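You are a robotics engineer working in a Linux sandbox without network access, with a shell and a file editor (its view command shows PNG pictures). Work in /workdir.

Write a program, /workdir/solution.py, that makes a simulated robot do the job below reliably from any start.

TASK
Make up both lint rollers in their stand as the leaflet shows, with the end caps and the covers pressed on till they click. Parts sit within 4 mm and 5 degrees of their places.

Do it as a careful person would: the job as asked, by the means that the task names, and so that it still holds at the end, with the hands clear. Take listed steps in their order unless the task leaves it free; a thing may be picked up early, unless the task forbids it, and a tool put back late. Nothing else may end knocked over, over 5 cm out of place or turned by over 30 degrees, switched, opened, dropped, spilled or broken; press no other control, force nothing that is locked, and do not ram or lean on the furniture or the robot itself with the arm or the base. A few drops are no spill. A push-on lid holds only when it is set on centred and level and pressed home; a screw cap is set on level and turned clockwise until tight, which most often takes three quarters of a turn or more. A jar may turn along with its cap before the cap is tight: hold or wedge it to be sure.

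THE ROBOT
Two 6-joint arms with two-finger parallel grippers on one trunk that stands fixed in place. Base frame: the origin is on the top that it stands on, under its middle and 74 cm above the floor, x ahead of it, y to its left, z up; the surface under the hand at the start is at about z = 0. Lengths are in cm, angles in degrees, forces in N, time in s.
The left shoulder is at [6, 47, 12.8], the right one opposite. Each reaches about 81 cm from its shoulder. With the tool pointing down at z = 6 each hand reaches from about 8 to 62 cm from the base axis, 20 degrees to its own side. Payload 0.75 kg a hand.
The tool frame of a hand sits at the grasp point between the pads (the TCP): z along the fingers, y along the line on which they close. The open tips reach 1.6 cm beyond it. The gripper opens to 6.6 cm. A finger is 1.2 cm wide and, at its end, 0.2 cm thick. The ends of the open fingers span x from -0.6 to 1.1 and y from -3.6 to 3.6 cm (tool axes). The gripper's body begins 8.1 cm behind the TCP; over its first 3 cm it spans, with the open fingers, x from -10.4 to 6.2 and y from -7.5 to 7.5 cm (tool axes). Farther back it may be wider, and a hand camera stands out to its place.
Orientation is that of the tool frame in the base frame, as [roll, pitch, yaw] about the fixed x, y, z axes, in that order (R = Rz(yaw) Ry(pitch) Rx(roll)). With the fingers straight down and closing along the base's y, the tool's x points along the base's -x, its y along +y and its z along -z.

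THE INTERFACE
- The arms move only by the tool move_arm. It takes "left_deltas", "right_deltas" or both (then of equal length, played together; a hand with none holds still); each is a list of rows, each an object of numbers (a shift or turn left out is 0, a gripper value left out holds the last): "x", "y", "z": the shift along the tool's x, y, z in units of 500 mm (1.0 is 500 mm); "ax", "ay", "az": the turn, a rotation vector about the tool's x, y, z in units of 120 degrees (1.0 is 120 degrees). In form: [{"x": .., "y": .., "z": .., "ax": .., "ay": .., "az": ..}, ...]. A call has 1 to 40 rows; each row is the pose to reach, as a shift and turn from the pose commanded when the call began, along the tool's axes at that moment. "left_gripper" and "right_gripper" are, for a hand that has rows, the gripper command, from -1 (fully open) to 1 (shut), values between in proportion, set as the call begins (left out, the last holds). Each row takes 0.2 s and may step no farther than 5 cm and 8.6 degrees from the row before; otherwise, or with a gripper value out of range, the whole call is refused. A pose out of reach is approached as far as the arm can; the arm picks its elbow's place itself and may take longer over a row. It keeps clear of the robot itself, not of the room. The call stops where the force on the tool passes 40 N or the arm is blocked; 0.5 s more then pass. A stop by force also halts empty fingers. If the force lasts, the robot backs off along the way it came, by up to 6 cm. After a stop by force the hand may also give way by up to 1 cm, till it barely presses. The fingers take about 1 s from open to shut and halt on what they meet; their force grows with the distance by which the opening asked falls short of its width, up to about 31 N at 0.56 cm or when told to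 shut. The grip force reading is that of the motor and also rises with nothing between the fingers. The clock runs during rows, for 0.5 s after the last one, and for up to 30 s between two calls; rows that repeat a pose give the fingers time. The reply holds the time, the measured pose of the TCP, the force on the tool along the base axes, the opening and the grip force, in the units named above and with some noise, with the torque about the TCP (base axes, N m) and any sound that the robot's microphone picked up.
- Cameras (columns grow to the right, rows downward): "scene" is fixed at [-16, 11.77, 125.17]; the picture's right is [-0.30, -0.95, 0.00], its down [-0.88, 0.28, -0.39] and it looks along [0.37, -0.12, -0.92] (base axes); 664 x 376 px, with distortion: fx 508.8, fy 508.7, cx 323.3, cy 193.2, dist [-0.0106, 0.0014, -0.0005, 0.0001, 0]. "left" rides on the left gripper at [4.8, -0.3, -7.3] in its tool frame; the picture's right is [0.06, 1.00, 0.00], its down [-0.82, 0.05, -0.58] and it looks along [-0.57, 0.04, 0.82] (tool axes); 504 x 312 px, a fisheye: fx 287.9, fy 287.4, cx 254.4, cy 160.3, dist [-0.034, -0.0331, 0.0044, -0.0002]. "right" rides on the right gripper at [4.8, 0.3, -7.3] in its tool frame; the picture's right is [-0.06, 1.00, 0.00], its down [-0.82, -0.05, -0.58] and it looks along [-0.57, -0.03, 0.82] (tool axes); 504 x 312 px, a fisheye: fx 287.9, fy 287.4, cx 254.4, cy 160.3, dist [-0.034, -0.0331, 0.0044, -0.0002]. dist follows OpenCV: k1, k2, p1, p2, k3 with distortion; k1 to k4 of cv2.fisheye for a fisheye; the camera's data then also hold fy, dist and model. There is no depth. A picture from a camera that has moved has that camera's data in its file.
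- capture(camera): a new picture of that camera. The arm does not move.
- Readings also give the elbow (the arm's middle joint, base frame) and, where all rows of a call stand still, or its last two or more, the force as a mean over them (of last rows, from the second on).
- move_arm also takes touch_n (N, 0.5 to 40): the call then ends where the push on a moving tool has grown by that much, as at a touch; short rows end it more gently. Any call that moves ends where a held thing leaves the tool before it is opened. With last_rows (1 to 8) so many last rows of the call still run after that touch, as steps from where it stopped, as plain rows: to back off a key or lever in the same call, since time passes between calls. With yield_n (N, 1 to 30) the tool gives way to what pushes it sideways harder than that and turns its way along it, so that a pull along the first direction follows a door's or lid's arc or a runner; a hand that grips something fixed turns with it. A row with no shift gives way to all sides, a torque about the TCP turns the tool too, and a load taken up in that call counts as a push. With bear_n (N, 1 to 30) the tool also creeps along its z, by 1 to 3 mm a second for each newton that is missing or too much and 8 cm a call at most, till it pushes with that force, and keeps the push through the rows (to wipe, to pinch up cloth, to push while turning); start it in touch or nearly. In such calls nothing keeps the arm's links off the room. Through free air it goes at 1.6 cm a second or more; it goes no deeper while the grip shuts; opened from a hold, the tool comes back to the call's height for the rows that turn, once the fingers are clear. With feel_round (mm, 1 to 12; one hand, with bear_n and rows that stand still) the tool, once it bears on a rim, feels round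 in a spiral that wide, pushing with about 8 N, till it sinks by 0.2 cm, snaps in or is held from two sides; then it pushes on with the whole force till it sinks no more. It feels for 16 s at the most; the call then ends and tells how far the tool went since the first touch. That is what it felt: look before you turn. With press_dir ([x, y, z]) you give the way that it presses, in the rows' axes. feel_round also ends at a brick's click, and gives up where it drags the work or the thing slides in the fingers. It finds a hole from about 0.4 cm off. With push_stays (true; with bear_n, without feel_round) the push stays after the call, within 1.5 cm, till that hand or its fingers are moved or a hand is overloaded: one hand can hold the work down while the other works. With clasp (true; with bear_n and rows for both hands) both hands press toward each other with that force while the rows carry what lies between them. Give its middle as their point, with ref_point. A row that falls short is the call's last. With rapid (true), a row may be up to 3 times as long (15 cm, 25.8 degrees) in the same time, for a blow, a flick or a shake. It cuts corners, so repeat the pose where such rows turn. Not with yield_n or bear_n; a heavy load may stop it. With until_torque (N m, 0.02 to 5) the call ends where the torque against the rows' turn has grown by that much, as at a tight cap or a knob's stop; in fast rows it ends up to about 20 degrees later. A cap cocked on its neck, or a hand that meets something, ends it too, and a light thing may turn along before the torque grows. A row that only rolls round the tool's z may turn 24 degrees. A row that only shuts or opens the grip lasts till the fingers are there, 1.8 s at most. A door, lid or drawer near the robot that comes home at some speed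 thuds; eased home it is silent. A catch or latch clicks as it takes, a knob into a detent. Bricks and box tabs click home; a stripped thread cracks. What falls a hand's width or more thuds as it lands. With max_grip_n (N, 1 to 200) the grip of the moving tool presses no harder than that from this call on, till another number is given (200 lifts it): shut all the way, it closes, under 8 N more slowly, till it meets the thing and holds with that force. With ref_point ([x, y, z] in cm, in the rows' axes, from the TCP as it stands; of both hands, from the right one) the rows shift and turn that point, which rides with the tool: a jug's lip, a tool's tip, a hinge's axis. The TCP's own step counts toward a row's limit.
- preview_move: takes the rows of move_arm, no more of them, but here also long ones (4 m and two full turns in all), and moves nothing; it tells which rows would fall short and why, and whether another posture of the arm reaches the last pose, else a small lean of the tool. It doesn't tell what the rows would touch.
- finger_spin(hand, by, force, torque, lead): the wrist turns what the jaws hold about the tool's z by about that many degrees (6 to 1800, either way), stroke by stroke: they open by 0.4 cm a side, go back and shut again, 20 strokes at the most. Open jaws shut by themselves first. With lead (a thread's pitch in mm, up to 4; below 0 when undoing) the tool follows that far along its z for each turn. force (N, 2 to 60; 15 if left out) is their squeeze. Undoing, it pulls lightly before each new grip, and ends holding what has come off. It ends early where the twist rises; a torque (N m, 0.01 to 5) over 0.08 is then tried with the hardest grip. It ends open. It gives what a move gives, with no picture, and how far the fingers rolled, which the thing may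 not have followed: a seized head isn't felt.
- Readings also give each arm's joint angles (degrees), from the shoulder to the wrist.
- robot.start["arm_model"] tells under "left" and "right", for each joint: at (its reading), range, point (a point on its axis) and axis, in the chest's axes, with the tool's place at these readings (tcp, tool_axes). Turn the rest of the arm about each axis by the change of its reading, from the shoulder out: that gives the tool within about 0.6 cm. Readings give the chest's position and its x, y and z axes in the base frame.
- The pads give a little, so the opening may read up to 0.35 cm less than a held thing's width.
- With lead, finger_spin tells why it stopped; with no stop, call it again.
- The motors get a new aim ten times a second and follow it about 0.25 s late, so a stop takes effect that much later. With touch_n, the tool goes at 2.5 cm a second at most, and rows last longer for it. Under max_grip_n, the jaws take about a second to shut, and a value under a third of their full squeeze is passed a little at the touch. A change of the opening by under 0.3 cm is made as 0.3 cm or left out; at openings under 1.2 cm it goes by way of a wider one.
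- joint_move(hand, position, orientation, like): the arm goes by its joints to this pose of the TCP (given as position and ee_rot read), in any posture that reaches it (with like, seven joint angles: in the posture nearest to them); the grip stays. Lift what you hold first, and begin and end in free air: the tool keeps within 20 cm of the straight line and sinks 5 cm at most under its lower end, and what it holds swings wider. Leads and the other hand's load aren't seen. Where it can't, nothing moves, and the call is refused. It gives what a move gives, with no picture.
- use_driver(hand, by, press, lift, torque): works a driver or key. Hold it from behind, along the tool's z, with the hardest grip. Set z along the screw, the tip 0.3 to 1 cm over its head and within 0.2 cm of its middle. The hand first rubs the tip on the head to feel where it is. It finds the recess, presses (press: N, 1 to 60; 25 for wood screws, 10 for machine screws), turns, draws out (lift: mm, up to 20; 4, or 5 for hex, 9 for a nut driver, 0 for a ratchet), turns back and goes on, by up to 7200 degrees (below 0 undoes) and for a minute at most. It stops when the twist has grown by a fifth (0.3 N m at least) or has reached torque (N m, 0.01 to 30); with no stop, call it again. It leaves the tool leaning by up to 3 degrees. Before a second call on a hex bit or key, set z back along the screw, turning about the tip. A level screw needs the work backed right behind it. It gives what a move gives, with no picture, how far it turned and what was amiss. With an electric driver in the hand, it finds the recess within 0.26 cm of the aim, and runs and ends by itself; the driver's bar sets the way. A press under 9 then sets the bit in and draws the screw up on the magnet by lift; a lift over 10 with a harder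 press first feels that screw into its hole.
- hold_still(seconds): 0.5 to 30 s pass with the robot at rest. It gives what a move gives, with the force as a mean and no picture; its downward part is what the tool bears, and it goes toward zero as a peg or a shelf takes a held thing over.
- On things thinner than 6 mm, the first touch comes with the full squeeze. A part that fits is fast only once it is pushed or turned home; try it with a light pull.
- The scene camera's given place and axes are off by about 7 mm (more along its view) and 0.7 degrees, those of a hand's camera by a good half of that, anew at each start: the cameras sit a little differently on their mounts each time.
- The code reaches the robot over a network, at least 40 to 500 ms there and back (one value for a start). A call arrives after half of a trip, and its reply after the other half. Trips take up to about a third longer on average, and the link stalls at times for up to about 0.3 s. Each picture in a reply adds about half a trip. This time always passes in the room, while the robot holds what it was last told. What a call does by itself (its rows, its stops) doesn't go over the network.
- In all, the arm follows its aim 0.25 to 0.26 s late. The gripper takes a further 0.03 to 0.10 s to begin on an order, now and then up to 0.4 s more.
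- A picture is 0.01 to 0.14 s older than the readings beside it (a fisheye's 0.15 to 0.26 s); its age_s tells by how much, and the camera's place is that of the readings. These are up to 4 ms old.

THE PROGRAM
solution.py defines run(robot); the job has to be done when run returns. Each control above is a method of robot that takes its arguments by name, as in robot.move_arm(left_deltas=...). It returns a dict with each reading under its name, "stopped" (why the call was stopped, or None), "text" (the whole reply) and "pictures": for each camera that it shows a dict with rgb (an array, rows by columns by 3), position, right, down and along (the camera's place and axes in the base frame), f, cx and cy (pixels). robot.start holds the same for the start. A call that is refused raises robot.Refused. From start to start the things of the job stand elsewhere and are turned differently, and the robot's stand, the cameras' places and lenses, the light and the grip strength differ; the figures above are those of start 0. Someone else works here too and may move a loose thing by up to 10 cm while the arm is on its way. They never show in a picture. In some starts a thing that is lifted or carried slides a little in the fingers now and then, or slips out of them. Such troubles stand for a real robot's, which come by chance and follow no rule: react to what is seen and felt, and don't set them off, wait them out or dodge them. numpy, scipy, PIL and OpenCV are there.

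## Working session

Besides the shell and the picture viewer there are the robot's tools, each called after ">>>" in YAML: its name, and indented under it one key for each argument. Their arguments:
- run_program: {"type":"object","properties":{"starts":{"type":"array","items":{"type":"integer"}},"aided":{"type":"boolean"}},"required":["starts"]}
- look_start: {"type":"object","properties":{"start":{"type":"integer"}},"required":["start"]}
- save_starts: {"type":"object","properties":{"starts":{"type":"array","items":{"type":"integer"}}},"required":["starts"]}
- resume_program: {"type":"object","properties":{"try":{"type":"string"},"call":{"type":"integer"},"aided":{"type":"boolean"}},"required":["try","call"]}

Start 0 reads:
t: 0.0
left_position: [34.66, 23.47, 22.54]
left_ee_rot: [179.7, -0.5, 179.9]
left_ft_force: [-0.4, -0.2, -0.7]
left_wrist_torque: [0.0, -0.05, 0.01]
left_width: 6.61
left_grasp_force: 0.1
left_joint angles: [39.4, 2.6, 0.0, 87.4, 0.1, 90.7, 39.2]
left_elbow: [11.59, 42.39, 42.51]
right_position: [34.77, -6.81, 22.33]
right_ee_rot: [-179.3, -0.5, -179.9]
right_ft_force: [0.3, 0.6, -0.2]
right_wrist_torque: [0.03, 0.03, -0.02]
right_width: 6.61
right_grasp_force: 0.2
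right_joint angles: [54.4, 30.9, 0.0, 45.9, 0.0, 104.0, 54.3]
right_elbow: [17.9, -30.31, 35.51]
chest position: [-0.01, 0.01, 12.8]
chest axes: [[1.0, 0.0, 0.0], [0.0, 1.0, 0.0], [0.0, 0.0, 1.0]]
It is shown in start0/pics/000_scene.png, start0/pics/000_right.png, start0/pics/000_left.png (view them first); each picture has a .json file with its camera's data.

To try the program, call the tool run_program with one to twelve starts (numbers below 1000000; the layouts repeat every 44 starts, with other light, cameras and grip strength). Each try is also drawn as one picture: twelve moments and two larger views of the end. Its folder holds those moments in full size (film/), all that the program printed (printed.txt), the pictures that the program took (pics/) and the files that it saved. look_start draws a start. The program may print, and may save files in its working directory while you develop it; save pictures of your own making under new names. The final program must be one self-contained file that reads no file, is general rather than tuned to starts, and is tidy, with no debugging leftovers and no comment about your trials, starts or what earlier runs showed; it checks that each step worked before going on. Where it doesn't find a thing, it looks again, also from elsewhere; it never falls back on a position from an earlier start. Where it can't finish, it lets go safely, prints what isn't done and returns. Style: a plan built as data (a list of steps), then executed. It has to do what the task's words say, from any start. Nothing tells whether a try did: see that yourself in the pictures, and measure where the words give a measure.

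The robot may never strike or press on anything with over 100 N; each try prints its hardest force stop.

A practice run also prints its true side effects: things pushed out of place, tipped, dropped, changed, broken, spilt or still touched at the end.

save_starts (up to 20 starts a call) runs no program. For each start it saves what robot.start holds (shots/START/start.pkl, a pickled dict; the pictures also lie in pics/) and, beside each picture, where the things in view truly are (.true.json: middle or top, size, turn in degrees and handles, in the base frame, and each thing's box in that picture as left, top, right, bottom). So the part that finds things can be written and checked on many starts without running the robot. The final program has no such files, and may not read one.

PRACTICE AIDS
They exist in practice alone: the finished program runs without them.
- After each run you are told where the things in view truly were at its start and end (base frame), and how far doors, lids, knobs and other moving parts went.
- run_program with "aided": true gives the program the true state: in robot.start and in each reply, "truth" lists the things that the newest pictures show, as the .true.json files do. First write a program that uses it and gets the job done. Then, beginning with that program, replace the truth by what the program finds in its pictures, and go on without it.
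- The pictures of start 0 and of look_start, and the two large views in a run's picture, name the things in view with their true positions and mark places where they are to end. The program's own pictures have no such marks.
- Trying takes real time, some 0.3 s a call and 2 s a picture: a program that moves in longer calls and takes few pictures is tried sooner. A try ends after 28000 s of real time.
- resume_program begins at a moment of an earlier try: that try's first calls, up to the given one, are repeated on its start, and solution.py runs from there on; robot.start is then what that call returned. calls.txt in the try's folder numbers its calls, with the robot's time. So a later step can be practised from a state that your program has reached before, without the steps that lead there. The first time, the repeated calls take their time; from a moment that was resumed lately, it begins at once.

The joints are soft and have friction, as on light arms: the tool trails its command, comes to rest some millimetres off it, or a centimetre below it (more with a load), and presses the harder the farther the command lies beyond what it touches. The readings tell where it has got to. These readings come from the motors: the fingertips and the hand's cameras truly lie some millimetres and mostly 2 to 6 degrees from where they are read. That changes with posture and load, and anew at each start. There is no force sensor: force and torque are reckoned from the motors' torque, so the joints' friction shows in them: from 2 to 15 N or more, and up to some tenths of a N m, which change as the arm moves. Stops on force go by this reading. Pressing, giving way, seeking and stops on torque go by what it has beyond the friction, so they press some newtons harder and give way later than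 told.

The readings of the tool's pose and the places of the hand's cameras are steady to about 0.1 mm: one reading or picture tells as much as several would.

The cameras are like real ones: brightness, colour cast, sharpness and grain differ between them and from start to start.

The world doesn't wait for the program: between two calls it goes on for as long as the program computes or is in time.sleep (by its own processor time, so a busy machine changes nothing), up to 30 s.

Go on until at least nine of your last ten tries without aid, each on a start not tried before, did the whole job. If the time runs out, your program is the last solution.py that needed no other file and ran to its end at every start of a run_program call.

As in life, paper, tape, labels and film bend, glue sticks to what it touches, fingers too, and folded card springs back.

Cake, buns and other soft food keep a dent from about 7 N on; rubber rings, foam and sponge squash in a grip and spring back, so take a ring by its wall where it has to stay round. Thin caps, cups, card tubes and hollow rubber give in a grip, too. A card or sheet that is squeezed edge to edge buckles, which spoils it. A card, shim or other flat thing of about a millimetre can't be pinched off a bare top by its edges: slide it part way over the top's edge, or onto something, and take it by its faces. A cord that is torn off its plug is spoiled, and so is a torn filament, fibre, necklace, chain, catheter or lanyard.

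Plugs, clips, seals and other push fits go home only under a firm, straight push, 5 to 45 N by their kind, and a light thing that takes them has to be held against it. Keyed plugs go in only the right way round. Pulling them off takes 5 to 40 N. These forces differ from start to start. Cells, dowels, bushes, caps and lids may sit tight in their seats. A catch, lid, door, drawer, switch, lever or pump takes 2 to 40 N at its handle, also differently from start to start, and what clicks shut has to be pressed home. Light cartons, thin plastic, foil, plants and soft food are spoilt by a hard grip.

```bash
cd /workdir; ls -laR . | head -50; cat start0/pics/*.json; nproc; free -g; python3 -c "import cv2, scipy, numpy, sys; print(cv2.__version__, scipy.__version__, numpy.__version__, sys.version)"; pip list 2>/dev/null
```

```text
.:
total 16
drwxr-xr-x  4 agent agent 4096 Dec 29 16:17 .
drwxr-xr-x 22 root  root  4096 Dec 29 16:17 ..
drwxr-xr-x  2 agent agent 4096 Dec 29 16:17 pics
drwxr-xr-x  3 agent agent 4096 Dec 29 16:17 start0

./pics:
total 8
drwxr-xr-x 2 agent agent 4096 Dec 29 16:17 .
drwxr-xr-x 4 agent agent 4096 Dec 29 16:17 ..

./start0:
total 12
drwxr-xr-x 3 agent agent 4096 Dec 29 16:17 .
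drwxr-xr-x 4 agent agent 4096 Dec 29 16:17 ..
drwxr-xr-x 2 agent agent 4096 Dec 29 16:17 pics

./start0/pics:
total 728
drwxr-xr-x 2 agent agent   4096 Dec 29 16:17 .
drwxr-xr-x 3 agent agent   4096 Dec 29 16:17 ..
-rw-r--r-- 1 agent agent    270 Jan  1  1970 000_left.json
-rw-r--r-- 1 agent agent 202040 Jan  1  1970 000_left.png
-rw-r--r-- 1 agent agent    274 Jan  1  1970 000_right.json
-rw-r--r-- 1 agent agent 192990 Jan  1  1970 000_right.png
-rw-r--r-- 1 agent agent    276 Jan  1  1970 000_scene.json
-rw-r--r-- 1 agent agent 320546 Jan  1  1970 000_scene.png
{"position": [29.86, 23.1, 29.9], "right": [-0.0599, 0.9982, 0.0063], "down": [0.8215, 0.0457, 0.5683], "along": [0.5671, 0.0392, -0.8227], "f": 287.9, "cx": 254.4, "cy": 160.3, "fy": 287.4, "dist": [-0.034, -0.0331, 0.0044, -0.0002], "model": "fisheye", "age_s": 0.168}{"position": [30.14, -6.49, 29.73], "right": [0.0565, 0.9983, -0.0125], "down": [0.8216, -0.0393, 0.5687], "along": [0.5673, -0.0424, -0.8224], "f": 287.9, "cx": 254.4, "cy": 160.3, "fy": 287.4, "dist": [-0.034, -0.0331, 0.0044, -0.0002], "model": "fisheye", "age_s": 0.223}{"position": [-16.0, 11.77, 125.17], "right": [-0.3038, -0.9527, 0.0], "down": [-0.8774, 0.2798, -0.3897], "along": [0.3713, -0.1184, -0.9209], "f": 508.8, "cx": 323.3, "cy": 193.2, "fy": 508.7, "dist": [-0.0106, 0.0014, -0.0005, 0.0001, 0], "model": "radial", "age_s": 0.106}2
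               total        used        free      shared  buff/cache   available
Mem:               3           0           3           0           0           3
Swap:              0           0           0
4.12.0 1.16.1 2.3.5 3.13.15 (main, Aug  5 2026, 12:25:43) [GCC 15.3.0]
```

View /workdir/start0/pics/000_scene.png

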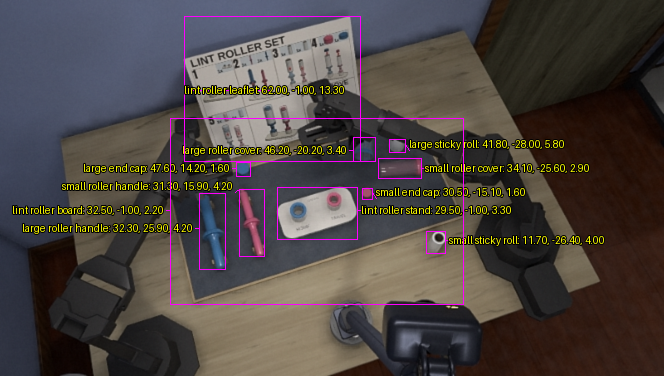

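View /workdir/start0/pics/000_right.png

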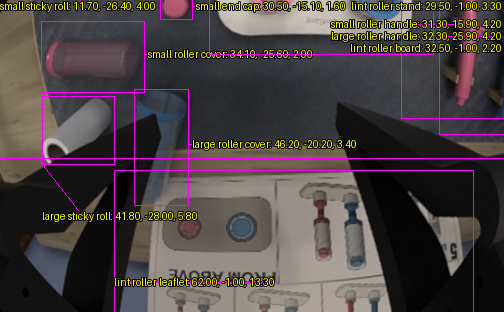

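View /workdir/start0/pics/000_left.png

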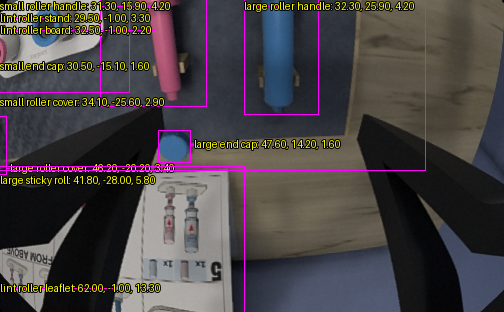

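>>> save_starts:
  starts: [0,1,2,3,4,5,6,7,8,9,10,11,12,13,14,15,16,17,18,19]

```text
shots/0: start.pkl, pics/000_scene.true.json, pics/000_right.true.json, pics/000_left.true.json
shots/1: start.pkl, pics/000_scene.true.json, pics/000_right.true.json, pics/000_left.true.json
shots/2: start.pkl, pics/000_scene.true.json, pics/000_right.true.json, pics/000_left.true.json
shots/3: start.pkl, pics/000_scene.true.json, pics/000_right.true.json, pics/000_left.true.json
shots/4: start.pkl, pics/000_scene.true.json, pics/000_right.true.json, pics/000_left.true.json
shots/5: start.pkl, pics/000_scene.true.json, pics/000_right.true.json, pics/000_left.true.json
shots/6: start.pkl, pics/000_scene.true.json, pics/000_right.true.json, pics/000_left.true.json
shots/7: start.pkl, pics/000_scene.true.json, pics/000_right.true.json, pics/000_left.true.json
shots/8: start.pkl, pics/000_scene.true.json, pics/000_right.true.json, pics/000_left.true.json
shots/9: start.pkl, pics/000_scene.true.json, pics/000_right.true.json, pics/000_left.true.json
shots/10: start.pkl, pics/000_scene.true.json, pics/000_right.true.json, pics/000_left.true.json
shots/11: start.pkl, pics/000_scene.true.json, pics/000_right.true.json, pics/000_left.true.json
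shots/12: start.pkl, pics/000_scene.true.json, pics/000_right.true.json, pics/000_left.true.json
shots/13: start.pkl, pics/000_scene.true.json, pics/000_right.true.json, pics/000_left.true.json
shots/14: start.pkl, pics/000_scene.true.json, pics/000_right.true.json, pics/000_left.true.json
shots/15: start.pkl, pics/000_scene.true.json, pics/000_right.true.json, pics/000_left.true.json
shots/16: start.pkl, pics/000_scene.true.json, pics/000_right.true.json, pics/000_left.true.json
shots/17: start.pkl, pics/000_scene.true.json, pics/000_right.true.json, pics/000_left.true.json
shots/18: start.pkl, pics/000_scene.true.json, pics/000_right.true.json, pics/000_left.true.json
shots/19: start.pkl, pics/000_scene.true.json, pics/000_right.true.json, pics/000_left.true.json
```

>>> save_starts:
  starts: [20,21,22,23,24,25,26,27,28,29,30,31,32,33,34,35,36,37,38,39]

```text
shots/20: start.pkl, pics/000_scene.true.json, pics/000_right.true.json, pics/000_left.true.json
shots/21: start.pkl, pics/000_scene.true.json, pics/000_right.true.json, pics/000_left.true.json
shots/22: start.pkl, pics/000_scene.true.json, pics/000_right.true.json, pics/000_left.true.json
shots/23: start.pkl, pics/000_scene.true.json, pics/000_right.true.json, pics/000_left.true.json
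shots/24: start.pkl, pics/000_scene.true.json, pics/000_right.true.json, pics/000_left.true.json
shots/25: start.pkl, pics/000_scene.true.json, pics/000_right.true.json, pics/000_left.true.json
shots/26: start.pkl, pics/000_scene.true.json, pics/000_right.true.json, pics/000_left.true.json
shots/27: start.pkl, pics/000_scene.true.json, pics/000_right.true.json, pics/000_left.true.json
shots/28: start.pkl, pics/000_scene.true.json, pics/000_right.true.json, pics/000_left.true.json
shots/29: start.pkl, pics/000_scene.true.json, pics/000_right.true.json, pics/000_left.true.json
shots/30: start.pkl, pics/000_scene.true.json, pics/000_right.true.json, pics/000_left.true.json
shots/31: start.pkl, pics/000_scene.true.json, pics/000_right.true.json, pics/000_left.true.json
shots/32: start.pkl, pics/000_scene.true.json, pics/000_right.true.json, pics/000_left.true.json
shots/33: start.pkl, pics/000_scene.true.json, pics/000_right.true.json, pics/000_left.true.json
shots/34: start.pkl, pics/000_scene.true.json, pics/000_right.true.json, pics/000_left.true.json
shots/35: start.pkl, pics/000_scene.true.json, pics/000_right.true.json, pics/000_left.true.json
shots/36: start.pkl, pics/000_scene.true.json, pics/000_right.true.json, pics/000_left.true.json
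shots/37: start.pkl, pics/000_scene.true.json, pics/000_right.true.json, pics/000_left.true.json
shots/38: start.pkl, pics/000_scene.true.json, pics/000_right.true.json, pics/000_left.true.json
shots/39: start.pkl, pics/000_scene.true.json, pics/000_right.true.json, pics/000_left.true.json
```

```bash
cd /workdir; ls -R shots/0; cat shots/0/pics/000_scene.true.json; echo; python3 -c "
import pickle
d=pickle.load(open('shots/0/start.pkl','rb'))
for k,v in d.items():
    if k=='pictures':
        for c,p in v.items(): print(c,{a:(b if a!='rgb' else b.shape) for a,b in p.items()})
    else: print(k,':',v)
"
```

```text
shots/0:
pics
start.pkl

shots/0/pics:
000_left.json
000_left.png
000_left.true.json
000_right.json
000_right.png
000_right.true.json
000_scene.json
000_scene.png
000_scene.true.json
{"time_s": 0.0, "things": [{"name": "large roller handle", "centre": [32.3, 25.9, 4.2], "size": [5.3, 5.3, 20.6], "yaw": -90.0, "tilt": 90, "foot_top_z": [1.4, 7.0], "box": [199, 193, 225, 269]}, {"name": "large sticky roll", "centre": [41.8, -28.0, 5.8], "size": [4.2, 4.2, 10.0], "yaw": -64.0, "tilt": 0, "foot_top_z": [0.8, 10.8], "box": [389, 139, 405, 152]}, {"name": "small roller handle", "centre": [31.3, 15.9, 4.2], "size": [4.3, 4.3, 18.6], "yaw": -90.0, "tilt": 90, "foot_top_z": [1.9, 6.5], "box": [239, 189, 264, 256]}, {"name": "small sticky roll", "centre": [11.7, -26.4, 4.0], "size": [3.2, 3.2, 8.0], "yaw": 137.0, "tilt": 0, "foot_top_z": [0.0, 8.0], "box": [426, 231, 445, 253]}, {"name": "large end cap", "centre": [47.6, 14.2, 1.6], "size": [3.6, 3.6, 1.6], "yaw": -178.0, "tilt": 0, "foot_top_z": [0.8, 2.4], "box": [236, 162, 250, 176]}, {"name": "large roller cover", "centre": [46.2, -20.2, 3.4], "size": [5.3, 5.3, 13.0], "yaw": -165.0, "tilt": 90, "foot_top_z": [0.8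, 6.1], "box": [353, 137, 375, 161]}, {"name": "small end cap", "centre": [30.5, -15.1, 1.6], "size": [2.6, 2.6, 1.6], "yaw": 9.0, "tilt": 0, "foot_top_z": [0.8, 2.4], "box": [362, 188, 372, 199]}, {"name": "small roller cover", "centre": [34.1, -25.6, 2.9], "size": [4.3, 4.3, 11.0], "yaw": 168.0, "tilt": 90, "foot_top_z": [0.8, 5.1], "box": [378, 158, 421, 178]}, {"name": "lint roller stand", "centre": [29.5, -1.0, 3.3], "size": [20.0, 10.0, 4.9], "yaw": -90.0, "tilt": 0, "foot_top_z": [0.8, 5.7], "box": [277, 187, 357, 239]}, {"name": "lint roller board", "centre": [32.5, -1.0, 2.2], "size": [72.0, 32.0, 4.4], "yaw": -90.0, "tilt": 0, "foot_top_z": [0.0, 4.4], "box": [170, 118, 463, 304]}, {"name": "lint roller leaflet", "centre": [62.0, -1.0, 13.3], "size": [42.0, 19.3, 26.5], "yaw": -90.0, "tilt": 0, "foot_top_z": [0.0, 26.5], "box": [184, 16, 360, 161]}]}
stopped : None
text : t: 0.0
left_position: [34.66, 23.47, 22.54]
left_ee_rot: [179.7, -0.5, 179.9]
left_ft_force: [-0.4, -0.2, -0.7]
left_wrist_torque: [0.0, -0.05, 0.01]
left_width: 6.61
left_grasp_force: 0.1
left_joint angles: [39.4, 2.6, 0.0, 87.4, 0.1, 90.7, 39.2]
left_elbow: [11.59, 42.39, 42.51]
right_position: [34.77, -6.81, 22.33]
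right_ee_rot: [-179.3, -0.5, -179.9]
right_ft_force: [0.3, 0.6, -0.2]
right_wrist_torque: [0.03, 0.03, -0.02]
right_width: 6.61
right_grasp_force: 0.2
right_joint angles: [54.4, 30.9, 0.0, 45.9, 0.0, 104.0, 54.3]
right_elbow: [17.9, -30.31, 35.51]
chest position: [-0.01, 0.01, 12.8]
chest axes: [[1.0, 0.0, 0.0], [0.0, 1.0, 0.0], [0.0, 0.0, 1.0]]
t : 0.0
left_position : [34.66, 23.47, 22.54]
left_ee_rot : [179.7, -0.5, 179.9]
left_ft_force : [-0.4, -0.2, -0.7]
left_wrist_torque : [0.0, -0.05, 0.01]
left_width : 6.61
left_grasp_force : 0.1
left_joint angles : [39.4, 2.6, 0.0, 87.4, 0.1, 90.7, 39.2]
left_elbow : [11.59, 42.39, 42.51]
right_position : [34.77, -6.81, 22.33]
right_ee_rot : [-179.3, -0.5, -179.9]
right_ft_force : [0.3, 0.6, -0.2]
right_wrist_torque : [0.03, 0.03, -0.02]
right_width : 6.61
right_grasp_force : 0.2
right_joint angles : [54.4, 30.9, 0.0, 45.9, 0.0, 104.0, 54.3]
right_elbow : [17.9, -30.31, 35.51]
chest position : [-0.01, 0.01, 12.8]
chest axes : [[1.0, 0.0, 0.0], [0.0, 1.0, 0.0], [0.0, 0.0, 1.0]]
scene {'position': array([-16.  ,  11.77, 125.17]), 'right': array([-0.3038, -0.9527,  0.    ]), 'down': array([-0.8774,  0.2798, -0.3897]), 'along': array([ 0.3713, -0.1184, -0.9209]), 'f': 508.8, 'cx': 323.3, 'cy': 193.2, 'fy': 508.7, 'dist': array([-0.0106,  0.0014, -0.0005,  0.0001,  0.    ]), 'model': 'radial', 'age_s': 0.106, 'rgb': (376, 664, 3)}
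right {'position': array([30.14, -6.49, 29.73]), 'right': array([ 0.0565,  0.9983, -0.0125]), 'down': array([ 0.8216, -0.0393,  0.5687]), 'along': array([ 0.5673, -0.0424, -0.8224]), 'f': 287.9, 'cx': 254.4, 'cy': 160.3, 'fy': 287.4, 'dist': array([-0.034 , -0.0331,  0.0044, -0.0002]), 'model': 'fisheye', 'age_s': 0.223, 'rgb': (312, 504, 3)}
left {'position': array([29.86, 23.1 , 29.9 ]), 'right': array([-0.0599,  0.9982,  0.0063]), 'down': array([0.8215, 0.0457, 0.5683]), 'along': array([ 0.5671,  0.0392, -0.8227]), 'f': 287.9, 'cx': 254.4, 'cy': 160.3, 'fy': 287.4, 'dist': array([-0.034 , -0.0331,  0.0044, -0.0002]), 'model': 'fisheye', 'age_s': 0.168, 'rgb': (312, 504, 3)}
arm_model : {'left': {'at': [39.37, 2.56, 0.0, 87.39, 0.06, 90.65, 39.25], 'range': [[-175.0, 175.0], [-104.0, 70.0], [0.0, 0.0], [2.0, 178.0], [-175.0, 175.0], [-105.0, 126.0], [-175.0, 175.0]], 'point': [[6.0, 47.0, -4.8], [6.0, 47.0, 0.0], [6.0, 47.0, 0.0], [11.63, 42.38, 29.71], [27.09, 29.69, 29.73], [34.82, 23.35, 29.74], [34.73, 23.41, 19.26]], 'axis': [[0.0, 0.0, -1.0], [0.6344, 0.773, 0.0], [0.0, 0.0, 0.0], [0.6344, 0.773, 0.0], [-0.773, 0.6344, -0.001], [0.6344, 0.773, -0.0011], [0.0088, -0.0058, 0.9999]], 'slides': [False, False, False, False, False, False, False], 'tcp': [34.66, 23.46, 9.76], 'tool_axes': [[-1.0, 0.0013, 0.008], [0.0014, 1.0, 0.0057], [-0.008, 0.0058, -1.0]]}, 'right': {'at': [54.4, 30.91, 0.0, 45.94, 0.0, 104.03, 54.25], 'range': [[-175.0, 175.0], [-104.0, 70.0], [0.0, 0.0], [2.0, 178.0], [-175.0, 175.0], [-105.0, 126.0], [-175.0, 175.0]], 'point': [[6.0, -47.0, -4.8], [6.0, -47.0, 0.0], [6.0, -47.0, 0.0], [17.94, -30.31, 22.68], [29.28, -14.48, 27.24], [34.95, -6.56, 29.51], [34.86, -6.69, 19.04]], 'axis': [[0.0, 0.0, 1.0], [-0.8131, 0.5821, 0.0], [0.0, 0.0, 0.0], [-0.8131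, 0.5821, 0.0], [0.5668, 0.7918, 0.2276], [-0.8131, 0.5821, 0.0], [-0.0089, -0.0124, -0.9999]], 'slides': [False, False, False, False, False, False, False], 'tcp': [34.78, -6.81, 9.54], 'tool_axes': [[-1.0, -0.0018, 0.0081], [-0.0019, 0.9999, -0.0124], [-0.0081, -0.0124, -0.9999]]}}
```

```bash
cd /workdir; mkdir -p my; cat > tools_truth.py <<'E'
import json,pickle,numpy as np,glob
def truth(s):
    T={}
    for c in ['left','right','scene']:
        try:
            for t in json.load(open(f'/workdir/shots/{s}/pics/000_{c}.true.json'))['things']: T[t['name']]=t
        except FileNotFoundError: pass
    return T
def start(s): return pickle.load(open(f'/workdir/shots/{s}/start.pkl','rb'))
E
python3 -c "
from tools_truth import *
for s in range(40):
    T=truth(s); d=start(s)
    print('---',s, d['left_position'],d['right_position'],d['pictures']['scene']['position'],d['pictures']['scene']['f'],d['chest position'], d['arm_model']['left']['point'][0])
    if s<12:
      for n in sorted(T):
        t=T[n]; print('   %-22s'%n,t['centre'],t['size'],t['yaw'],t['tilt'],t['foot_top_z'])
"
python3 -c "
import cv2,numpy as np
ims=[cv2.imread(f'/workdir/shots/{s}/pics/000_scene.png') for s in range(12)]
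cv2.imwrite('my/m0.png',np.vstack([np.hstack(ims[i*3:i*3+3]) for i in range(4)]))
"
```

```text
--- 0 [34.66, 23.47, 22.54] [34.77, -6.81, 22.33] [-16.    11.77 125.17] 508.8 [-0.01, 0.01, 12.8] [6.0, 47.0, -4.8]
   large end cap          [47.6, 14.2, 1.6] [3.6, 3.6, 1.6] -178.0 0 [0.8, 2.4]
   large roller cover     [46.2, -20.2, 3.4] [5.3, 5.3, 13.0] -165.0 90 [0.8, 6.1]
   large roller handle    [32.3, 25.9, 4.2] [5.3, 5.3, 20.6] -90.0 90 [1.4, 7.0]
   large sticky roll      [41.8, -28.0, 5.8] [4.2, 4.2, 10.0] -64.0 0 [0.8, 10.8]
   lint roller board      [32.5, -1.0, 2.2] [72.0, 32.0, 4.4] -90.0 0 [0.0, 4.4]
   lint roller leaflet    [62.0, -1.0, 13.3] [42.0, 19.3, 26.5] -90.0 0 [0.0, 26.5]
   lint roller stand      [29.5, -1.0, 3.3] [20.0, 10.0, 4.9] -90.0 0 [0.8, 5.7]
   small end cap          [30.5, -15.1, 1.6] [2.6, 2.6, 1.6] 9.0 0 [0.8, 2.4]
   small roller cover     [34.1, -25.6, 2.9] [4.3, 4.3, 11.0] 168.0 90 [0.8, 5.1]
   small roller handle    [31.3, 15.9, 4.2] [4.3, 4.3, 18.6] -90.0 90 [1.9, 6.5]
   small sticky roll      [11.7, -26.4, 4.0] [3.2, 3.2, 8.0] 137.0 0 [0.0, 8.0]
--- 1 [34.78, 23.28, 22.57] [32.98, -12.96, 22.45] [14.22  2.31 98.17] 459.7 [0.01, 0.03, 12.8] [6.0, 47.0, -4.8]
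   large end cap          [47.6, -16.0, 1.6] [3.6, 3.6, 1.6] 57.0 0 [0.8, 2.4]
   large roller cover     [42.4, 2.4, 3.4] [5.3, 5.3, 13.0] -57.0 90 [0.8, 6.1]
   large roller handle    [32.3, 26.0, 4.2] [5.3, 5.3, 20.6] -90.0 90 [1.4, 7.0]
   large sticky roll      [39.6, -30.4, 5.8] [4.2, 4.2, 10.0] 50.0 0 [0.8, 10.8]
   lint roller board      [32.5, -1.0, 2.2] [72.0, 32.0, 4.4] -90.0 0 [0.0, 4.4]
   lint roller leaflet    [62.0, -1.0, 13.3] [42.0, 19.3, 26.5] -90.0 0 [0.0, 26.5]
   lint roller stand      [29.5, -1.0, 3.3] [20.0, 10.0, 4.9] -90.0 0 [0.8, 5.7]
   small end cap          [48.0, -6.2, 1.6] [2.6, 2.6, 1.6] 45.0 0 [0.8, 2.4]
   small roller cover     [16.7, -5.1, 2.9] [4.3, 4.3, 11.0] -135.0 90 [0.8, 5.1]
   small roller handle    [31.3, 15.9, 4.2] [4.3, 4.3, 18.6] -90.0 90 [1.9, 6.5]
   small sticky roll      [21.0, -24.6, 4.8] [3.2, 3.2, 8.0] -80.0 0 [0.8, 8.8]
--- 2 [28.61, 20.96, 29.56] [34.82, -6.55, 22.29] [-23.92  -4.73 128.15] 508.8 [0.01, 0.0, 12.78] [6.0, 47.0, -4.8]
   large end cap          [34.8, 3.0, 1.6] [3.6, 3.6, 1.6] -56.0 0 [0.8, 2.4]
   large roller cover     [34.5, -13.7, 3.4] [5.3, 5.3, 13.0] -96.0 90 [0.8, 6.1]
   large roller handle    [27.3, 25.9, 4.2] [5.3, 5.3, 20.6] -90.0 90 [1.4, 7.0]
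   large sticky roll      [15.4, -14.2, 5.8] [4.2, 4.2, 10.0] 16.0 0 [0.8, 10.8]
   lint roller board      [27.5, -1.0, 2.2] [72.0, 32.0, 4.4] -90.0 0 [0.0, 4.4]
   lint roller leaflet    [57.0, -1.0, 13.3] [42.0, 19.3, 26.5] -90.0 0 [0.0, 26.5]
   lint roller stand      [24.5, -1.0, 3.3] [20.0, 10.0, 4.9] -90.0 0 [0.8, 5.7]
   small end cap          [39.7, -22.9, 1.6] [2.6, 2.6, 1.6] -75.0 0 [0.8, 2.4]
   small roller cover     [31.6, -36.0, 2.9] [4.3, 4.3, 11.0] 133.0 90 [0.8, 5.1]
   small roller handle    [26.3, 15.9, 4.2] [4.3, 4.3, 18.6] -90.0 90 [1.9, 6.5]
   small sticky roll      [22.4, -30.6, 4.8] [3.2, 3.2, 8.0] -158.0 0 [0.8, 8.8]
--- 3 [32.79, 26.1, 25.48] [34.5, -7.87, 22.38] [ 7.18 18.21 97.47] 398.6 [-0.0, 0.0, 12.8] [6.0, 47.0, -4.8]
   large end cap          [38.4, -10.0, 1.6] [3.6, 3.6, 1.6] 56.0 0 [0.8, 2.4]
   large roller cover     [45.8, 4.0, 3.4] [5.3, 5.3, 13.0] -45.0 90 [0.8, 6.1]
   large roller handle    [32.3, 26.0, 4.2] [5.3, 5.3, 20.6] -90.0 90 [1.4, 7.0]
   large sticky roll      [19.0, 6.9, 5.8] [4.2, 4.2, 10.0] 103.0 0 [0.8, 10.8]
   lint roller board      [32.5, -1.0, 2.2] [72.0, 32.0, 4.4] -90.0 0 [0.0, 4.4]
   lint roller leaflet    [62.0, -1.0, 13.3] [42.0, 19.3, 26.5] -90.0 0 [0.0, 26.5]
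   lint roller stand      [29.5, -1.0, 3.3] [20.0, 10.0, 4.9] -90.0 0 [0.8, 5.7]
   small end cap          [46.4, 11.4, 1.6] [2.6, 2.6, 1.6] 41.0 0 [0.8, 2.4]
   small roller cover     [42.1, -24.8, 2.9] [4.3, 4.3, 11.0] 151.0 90 [0.8, 5.1]
   small roller handle    [31.3, 15.9, 4.2] [4.3, 4.3, 18.6] -90.0 90 [1.9, 6.5]
   small sticky roll      [8.4, -29.3, 4.0] [3.2, 3.2, 8.0] -29.0 0 [0.0, 8.0]
--- 4 [36.07, 21.24, 22.49] [34.79, -6.65, 22.36] [ -9.31  10.54 130.07] 508.8 [-0.0, -0.01, 12.79] [6.0, 47.0, -4.8]
   large end cap          [41.1, -0.3, 1.6] [3.6, 3.6, 1.6] -79.0 0 [0.8, 2.4]
   large roller cover     [44.2, -18.8, 3.4] [5.3, 5.3, 13.0] -110.0 90 [0.8, 6.1]
   large roller handle    [32.3, 21.0, 4.2] [5.3, 5.3, 20.6] -90.0 90 [1.4, 7.0]
   large sticky roll      [45.8, -28.6, 5.8] [4.2, 4.2, 10.0] 165.0 0 [0.8, 10.8]
   lint roller board      [32.5, -6.0, 2.2] [72.0, 32.0, 4.4] -90.0 0 [0.0, 4.4]
   lint roller leaflet    [62.3, -4.5, 13.3] [42.0, 19.3, 26.5] -90.0 0 [0.0, 26.5]
   lint roller stand      [29.5, -6.0, 3.3] [20.0, 10.0, 4.9] -90.0 0 [0.8, 5.7]
   small end cap          [45.3, 7.6, 1.6] [2.6, 2.6, 1.6] -60.0 0 [0.8, 2.4]
   small roller cover     [34.8, -41.8, 2.9] [4.3, 4.3, 11.0] -142.0 90 [0.8, 5.1]
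   small roller handle    [31.3, 10.9, 4.2] [4.3, 4.3, 18.6] -90.0 90 [1.9, 6.5]
   small sticky roll      [24.4, -33.7, 4.8] [3.2, 3.2, 8.0] 165.0 0 [0.8, 8.8]
--- 5 [31.59, 27.49, 28.17] [35.16, -4.18, 22.29] [ 3.37 16.15 92.56] 405.2 [0.02, -0.0, 12.81] [6.0, 47.0, -4.8]
   large end cap          [44.6, 8.1, 1.6] [3.6, 3.6, 1.6] 132.0 0 [0.8, 2.4]
   large roller cover     [43.8, -15.2, 3.4] [5.3, 5.3, 13.0] 176.0 90 [0.8, 6.1]
   large roller handle    [32.3, 25.9, 4.2] [5.3, 5.3, 20.6] -90.0 90 [1.4, 7.0]
   large sticky roll      [28.6, -20.2, 5.8] [4.2, 4.2, 10.0] -108.0 0 [0.8, 10.8]
   lint roller board      [32.5, -1.0, 2.2] [72.0, 32.0, 4.4] -90.0 0 [0.0, 4.4]
   lint roller leaflet    [62.2, -1.0, 13.3] [42.0, 19.3, 26.5] -90.0 0 [0.0, 26.5]
   lint roller stand      [29.5, -1.0, 3.3] [20.0, 10.0, 4.9] -90.0 0 [0.8, 5.7]
   small end cap          [38.9, -8.8, 1.6] [2.6, 2.6, 1.6] -86.0 0 [0.8, 2.4]
   small roller cover     [18.8, -9.3, 2.9] [4.3, 4.3, 11.0] 101.0 90 [0.8, 5.1]
   small roller handle    [31.3, 15.9, 4.2] [4.3, 4.3, 18.6] -90.0 90 [1.9, 6.5]
   small sticky roll      [23.5, -29.5, 4.8] [3.2, 3.2, 8.0] 14.0 0 [0.8, 8.8]
--- 6 [33.84, 24.67, 22.55] [34.52, -7.84, 22.4] [-30.65 -90.59 135.98] 508.8 [0.01, -0.01, 12.78] [6.0, 47.0, -4.8]
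   large end cap          [48.0, -11.3, 1.6] [3.6, 3.6, 1.6] -23.0 0 [0.8, 2.4]
   large roller cover     [47.1, -21.1, 3.4] [5.3, 5.3, 13.0] -45.0 90 [0.8, 6.1]
   large roller handle    [32.3, 26.0, 4.2] [5.3, 5.3, 20.6] -90.0 90 [1.4, 7.0]
   large sticky roll      [29.2, -27.5, 5.8] [4.2, 4.2, 10.0] -179.0 0 [0.8, 10.8]
   lint roller board      [32.5, -1.0, 2.2] [72.0, 32.0, 4.4] -90.0 0 [0.0, 4.4]
   lint roller leaflet    [62.0, -1.0, 13.3] [42.0, 19.3, 26.5] -90.0 0 [0.0, 26.5]
   lint roller stand      [29.5, -1.0, 3.3] [20.0, 10.0, 4.9] -90.0 0 [0.8, 5.7]
   small end cap          [47.9, 0.3, 1.6] [2.6, 2.6, 1.6] 135.0 0 [0.8, 2.4]
   small roller cover     [40.2, -30.0, 2.9] [4.3, 4.3, 11.0] -165.0 90 [0.8, 5.1]
   small roller handle    [31.3, 15.9, 4.2] [4.3, 4.3, 18.6] -90.0 90 [1.9, 6.5]
   small sticky roll      [17.9, -25.6, 4.8] [3.2, 3.2, 8.0] 157.0 0 [0.8, 8.8]
--- 7 [38.7, 45.18, 27.78] [29.03, -0.04, 22.33] [ -0.92   7.23 101.91] 508.8 [0.0, -0.01, 12.8] [6.0, 47.0, -4.8]
   large end cap          [38.5, 10.6, 1.6] [3.6, 3.6, 1.6] -100.0 0 [0.8, 2.4]
   large roller cover     [33.3, -13.0, 3.4] [5.3, 5.3, 13.0] 21.0 90 [0.8, 6.1]
   large roller handle    [32.3, 31.0, 4.2] [5.3, 5.3, 20.6] -90.0 90 [1.4, 7.0]
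   large sticky roll      [20.3, -10.2, 5.8] [4.2, 4.2, 10.0] -117.0 0 [0.8, 10.8]
   lint roller board      [32.5, 4.0, 2.2] [72.0, 32.0, 4.4] -90.0 0 [0.0, 4.4]
   lint roller leaflet    [62.0, 4.0, 13.3] [42.0, 19.3, 26.5] -90.0 0 [0.0, 26.5]
   lint roller stand      [29.5, 4.0, 3.3] [20.0, 10.0, 4.9] -90.0 0 [0.8, 5.7]
   small end cap          [45.6, 7.4, 1.6] [2.6, 2.6, 1.6] 46.0 0 [0.8, 2.4]
   small roller cover     [44.8, -21.5, 2.9] [4.3, 4.3, 11.0] 156.0 90 [0.8, 5.1]
   small roller handle    [31.3, 20.9, 4.2] [4.3, 4.3, 18.6] -90.0 90 [1.9, 6.5]
   small sticky roll      [14.3, -20.0, 4.0] [3.2, 3.2, 8.0] 88.0 0 [0.0, 8.0]
--- 8 [33.96, 10.21, 22.41] [35.72, -21.85, 22.54] [ 5.46  9.48 97.69] 409.1 [0.0, -0.01, 12.8] [6.0, 47.0, -4.8]
   large end cap          [48.2, -14.6, 1.6] [3.6, 3.6, 1.6] 84.0 0 [0.8, 2.4]
   large roller cover     [33.5, -24.6, 3.4] [5.3, 5.3, 13.0] -119.0 90 [0.8, 6.1]
   large roller handle    [32.3, 20.9, 4.2] [5.3, 5.3, 20.6] -90.0 90 [1.4, 7.0]
   large sticky roll      [34.9, -33.8, 5.8] [4.2, 4.2, 10.0] 120.0 0 [0.8, 10.8]
   lint roller board      [32.5, -6.0, 2.2] [72.0, 32.0, 4.4] -90.0 0 [0.0, 4.4]
   lint roller leaflet    [62.0, -6.0, 13.3] [42.0, 19.3, 26.5] -90.0 0 [0.0, 26.5]
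   lint roller stand      [29.5, -6.0, 3.3] [20.0, 10.0, 4.9] -90.0 0 [0.8, 5.7]
   small end cap          [43.1, -20.8, 1.6] [2.6, 2.6, 1.6] -114.0 0 [0.8, 2.4]
   small roller cover     [47.1, -28.3, 2.9] [4.3, 4.3, 11.0] -173.0 90 [0.8, 5.1]
   small roller handle    [31.3, 10.9, 4.2] [4.3, 4.3, 18.6] -90.0 90 [1.9, 6.5]
   small sticky roll      [24.6, -33.8, 4.8] [3.2, 3.2, 8.0] -134.0 0 [0.8, 8.8]
--- 9 [27.45, 22.47, 32.66] [28.94, -1.12, 22.31] [-21.25 -85.18  85.75] 508.8 [0.01, 0.01, 12.81] [6.0, 47.0, -4.8]
   large end cap          [41.9, 19.4, 1.6] [3.6, 3.6, 1.6] -127.0 0 [0.8, 2.4]
   large roller cover     [28.5, -17.1, 3.4] [5.3, 5.3, 13.0] -113.0 90 [0.8, 6.1]
   large roller handle    [27.3, 25.9, 4.2] [5.3, 5.3, 20.6] -90.0 90 [1.4, 7.0]
   large sticky roll      [21.4, -17.5, 5.8] [4.2, 4.2, 10.0] 104.0 0 [0.8, 10.8]
   lint roller board      [27.5, -1.0, 2.2] [72.0, 32.0, 4.4] -90.0 0 [0.0, 4.4]
   lint roller leaflet    [57.0, -1.0, 13.3] [42.0, 19.3, 26.5] -90.0 0 [0.0, 26.5]
   lint roller stand      [24.5, -1.0, 3.3] [20.0, 10.0, 4.9] -90.0 0 [0.8, 5.7]
   small end cap          [34.3, -14.2, 1.6] [2.6, 2.6, 1.6] 0.0 0 [0.8, 2.4]
   small roller cover     [14.9, -7.8, 2.9] [4.3, 4.3, 11.0] 158.0 90 [0.8, 5.1]
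   small roller handle    [26.3, 15.9, 4.2] [4.3, 4.3, 18.6] -90.0 90 [1.9, 6.5]
   small sticky roll      [18.6, -31.5, 4.8] [3.2, 3.2, 8.0] 97.0 0 [0.8, 8.8]
--- 10 [34.09, 39.48, 28.98] [39.57, -46.94, 20.46] [  3.21 -22.17 102.52] 508.2 [0.0, 0.01, 12.8] [6.0, 47.0, -4.8]
   large end cap          [42.5, 12.7, 1.6] [3.6, 3.6, 1.6] 41.0 0 [0.8, 2.4]
   large roller cover     [40.2, -6.1, 3.4] [5.3, 5.3, 13.0] -152.0 90 [0.8, 6.1]
   large roller handle    [32.3, 30.9, 4.2] [5.3, 5.3, 20.6] -90.0 90 [1.4, 7.0]
   large sticky roll      [43.9, -24.6, 5.8] [4.2, 4.2, 10.0] -162.0 0 [0.8, 10.8]
   lint roller stand      [29.5, 4.0, 3.3] [20.0, 10.0, 4.9] -90.0 0 [0.8, 5.7]
   small end cap          [39.8, 5.6, 1.6] [2.6, 2.6, 1.6] 150.0 0 [0.8, 2.4]
   small roller cover     [32.5, -21.6, 2.9] [4.3, 4.3, 11.0] 176.0 90 [0.8, 5.1]
   small roller handle    [31.3, 20.9, 4.2] [4.3, 4.3, 18.6] -90.0 90 [1.9, 6.5]
   small sticky roll      [22.5, -29.3, 4.8] [3.2, 3.2, 8.0] 65.0 0 [0.8, 8.8]
--- 11 [29.81, 19.2, 28.19] [27.51, -9.23, 27.94] [-28.74 -99.77  81.54] 508.8 [0.0, 0.0, 12.8] [6.0, 47.0, -4.8]
   large end cap          [32.8, -21.9, 1.6] [3.6, 3.6, 1.6] 51.0 0 [0.8, 2.4]
   large roller cover     [42.1, -18.5, 3.4] [5.3, 5.3, 13.0] 50.0 90 [0.8, 6.1]
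   large roller handle    [32.3, 25.9, 4.2] [5.3, 5.3, 20.6] -90.0 90 [1.4, 7.0]
   large sticky roll      [36.6, -45.0, 2.0] [4.2, 4.2, 10.0] 3.0 90 [-0.9, 5.0]
   lint roller board      [32.5, -1.0, 2.2] [72.0, 32.0, 4.4] -90.0 0 [0.0, 4.4]
   lint roller leaflet    [62.0, -1.0, 13.3] [42.0, 19.3, 26.5] -90.0 0 [0.0, 26.5]
   lint roller stand      [29.5, -1.0, 3.3] [20.0, 10.0, 4.9] -90.0 0 [0.8, 5.7]
   small end cap          [44.5, 1.4, 1.6] [2.6, 2.6, 1.6] 108.0 0 [0.8, 2.4]
   small roller cover     [18.4, -10.8, 2.9] [4.3, 4.3, 11.0] 170.0 90 [0.8, 5.1]
   small roller handle    [31.3, 15.9, 4.2] [4.3, 4.3, 18.6] -90.0 90 [1.9, 6.5]
   small sticky roll      [18.7, -26.9, 4.8] [3.2, 3.2, 8.0] -116.0 0 [0.8, 8.8]
--- 12 [31.31, 27.84, 34.07] [29.0, -1.08, 22.27] [11.27 19.38 96.08] 388.8 [0.02, 0.01, 12.8] [6.0, 47.0, -4.8]
--- 13 [28.65, 30.59, 31.17] [39.61, -47.05, 20.44] [ -4.34 -47.72  91.01] 503.2 [-0.0, 0.01, 12.82] [6.0, 47.0, -4.8]
--- 14 [32.11, 14.97, 22.44] [34.07, -9.56, 22.35] [ 10.14  -6.85 103.93] 501.9 [-0.0, 0.0, 12.79] [6.0, 47.0, -4.8]
--- 15 [30.59, 28.6, 33.67] [35.14, -4.65, 22.22] [-8.89 -5.5  96.93] 480.6 [0.0, -0.01, 12.82] [6.0, 47.0, -4.8]
--- 16 [27.68, 22.18, 29.79] [34.33, -8.67, 22.32] [  8.94 -12.62  98.52] 508.8 [0.01, 0.03, 12.8] [6.0, 47.0, -4.8]
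--- 17 [28.63, 30.54, 35.6] [35.25, -3.67, 22.22] [-9.98 31.86 84.68] 508.8 [-0.01, 0.02, 12.79] [6.0, 47.0, -4.8]
--- 18 [41.15, 41.24, 26.81] [39.57, -46.95, 20.45] [-16.2  -12.1  136.54] 508.8 [0.01, 0.01, 12.8] [6.0, 47.0, -4.8]
--- 19 [33.17, 25.56, 22.58] [34.77, -6.85, 22.27] [-3.12 -9.07 99.1 ] 508.8 [-0.01, 0.01, 12.8] [6.0, 47.0, -4.8]
--- 20 [29.7, 19.38, 25.91] [28.27, -6.4, 26.93] [ -7.48  24.44 129.9 ] 508.8 [-0.0, -0.0, 12.8] [6.0, 47.0, -4.8]
--- 21 [32.67, 13.63, 22.48] [33.41, -11.73, 22.43] [ 12.48 -29.1   94.22] 464.3 [0.01, 0.01, 12.81] [6.0, 47.0, -4.8]
--- 22 [34.62, 23.6, 25.67] [34.57, -7.82, 22.28] [  -5.39 -106.03   76.55] 508.8 [-0.02, 0.01, 12.81] [6.0, 47.0, -4.8]
--- 23 [31.09, 28.1, 28.74] [28.93, -1.98, 22.3] [  7.98  10.9  101.53] 422.9 [0.02, -0.01, 12.8] [6.0, 47.0, -4.8]
--- 24 [36.23, 31.24, 22.64] [35.25, -4.23, 22.46] [ -1.64  23.33 129.4 ] 508.8 [0.01, -0.01, 12.81] [6.0, 47.0, -4.8]
--- 25 [33.35, 12.03, 22.45] [33.99, -9.92, 22.43] [-12.1  -12.96 132.27] 508.8 [-0.01, -0.02, 12.82] [6.0, 47.0, -4.8]
--- 26 [31.8, 34.53, 27.93] [35.21, -4.24, 22.34] [ 2.02 19.39 99.1 ] 450.4 [-0.01, -0.01, 12.8] [6.0, 47.0, -4.8]
--- 27 [35.22, 33.03, 28.38] [34.87, -6.33, 22.38] [-15.16   9.85 125.97] 508.8 [-0.0, -0.02, 12.8] [6.0, 47.0, -4.8]
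--- 28 [31.5, 16.31, 27.12] [33.31, -12.11, 22.44] [-3.12 -3.36 95.29] 508.8 [0.01, 0.02, 12.82] [6.0, 47.0, -4.8]
--- 29 [28.77, 20.73, 28.75] [28.24, -6.86, 26.7] [ -9.3   16.82 128.69] 508.8 [0.02, -0.0, 12.79] [6.0, 47.0, -4.8]
--- 30 [28.16, 21.5, 28.94] [28.78, -3.66, 24.62] [-13.4  -69.73 108.91] 508.8 [-0.0, 0.0, 12.81] [6.0, 47.0, -4.8]
--- 31 [35.63, 21.96, 22.57] [34.06, -9.55, 22.33] [ 0.58  7.92 93.81] 434.6 [0.01, 0.01, 12.8] [6.0, 47.0, -4.8]
--- 32 [29.28, 20.01, 31.52] [34.14, -9.24, 22.39] [14.98 11.05 95.62] 365.3 [-0.0, -0.0, 12.82] [6.0, 47.0, -4.8]
--- 33 [43.23, 37.61, 22.57] [34.72, -7.04, 22.35] [  4.42  -7.73 101.87] 508.8 [-0.01, 0.02, 12.81] [6.0, 47.0, -4.8]
--- 34 [29.74, 19.25, 26.68] [34.59, -7.52, 22.38] [ -7.87 -89.09  92.11] 508.8 [0.01, -0.01, 12.8] [6.0, 47.0, -4.8]
--- 35 [28.66, 20.9, 29.59] [33.58, -11.2, 22.42] [ 4.77 17.27 95.75] 406.1 [-0.0, 0.0, 12.8] [6.0, 47.0, -4.8]
--- 36 [28.74, 20.71, 29.01] [35.05, -5.16, 22.23] [ 4.52  0.51 99.43] 508.8 [0.01, -0.01, 12.81] [6.0, 47.0, -4.8]
--- 37 [30.92, 17.36, 28.46] [28.43, -5.65, 25.51] [ -5.26  -4.31 133.4 ] 508.8 [-0.01, 0.01, 12.8] [6.0, 47.0, -4.8]
--- 38 [40.75, 36.19, 24.7] [28.72, -4.01, 26.56] [11.41  7.64 99.63] 481.5 [0.01, -0.03, 12.81] [6.0, 47.0, -4.8]
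--- 39 [31.19, 16.88, 27.49] [33.41, -11.71, 22.44] [  8.56 -63.2   74.05] 464.1 [0.02, -0.0, 12.8] [6.0, 47.0, -4.8]
```

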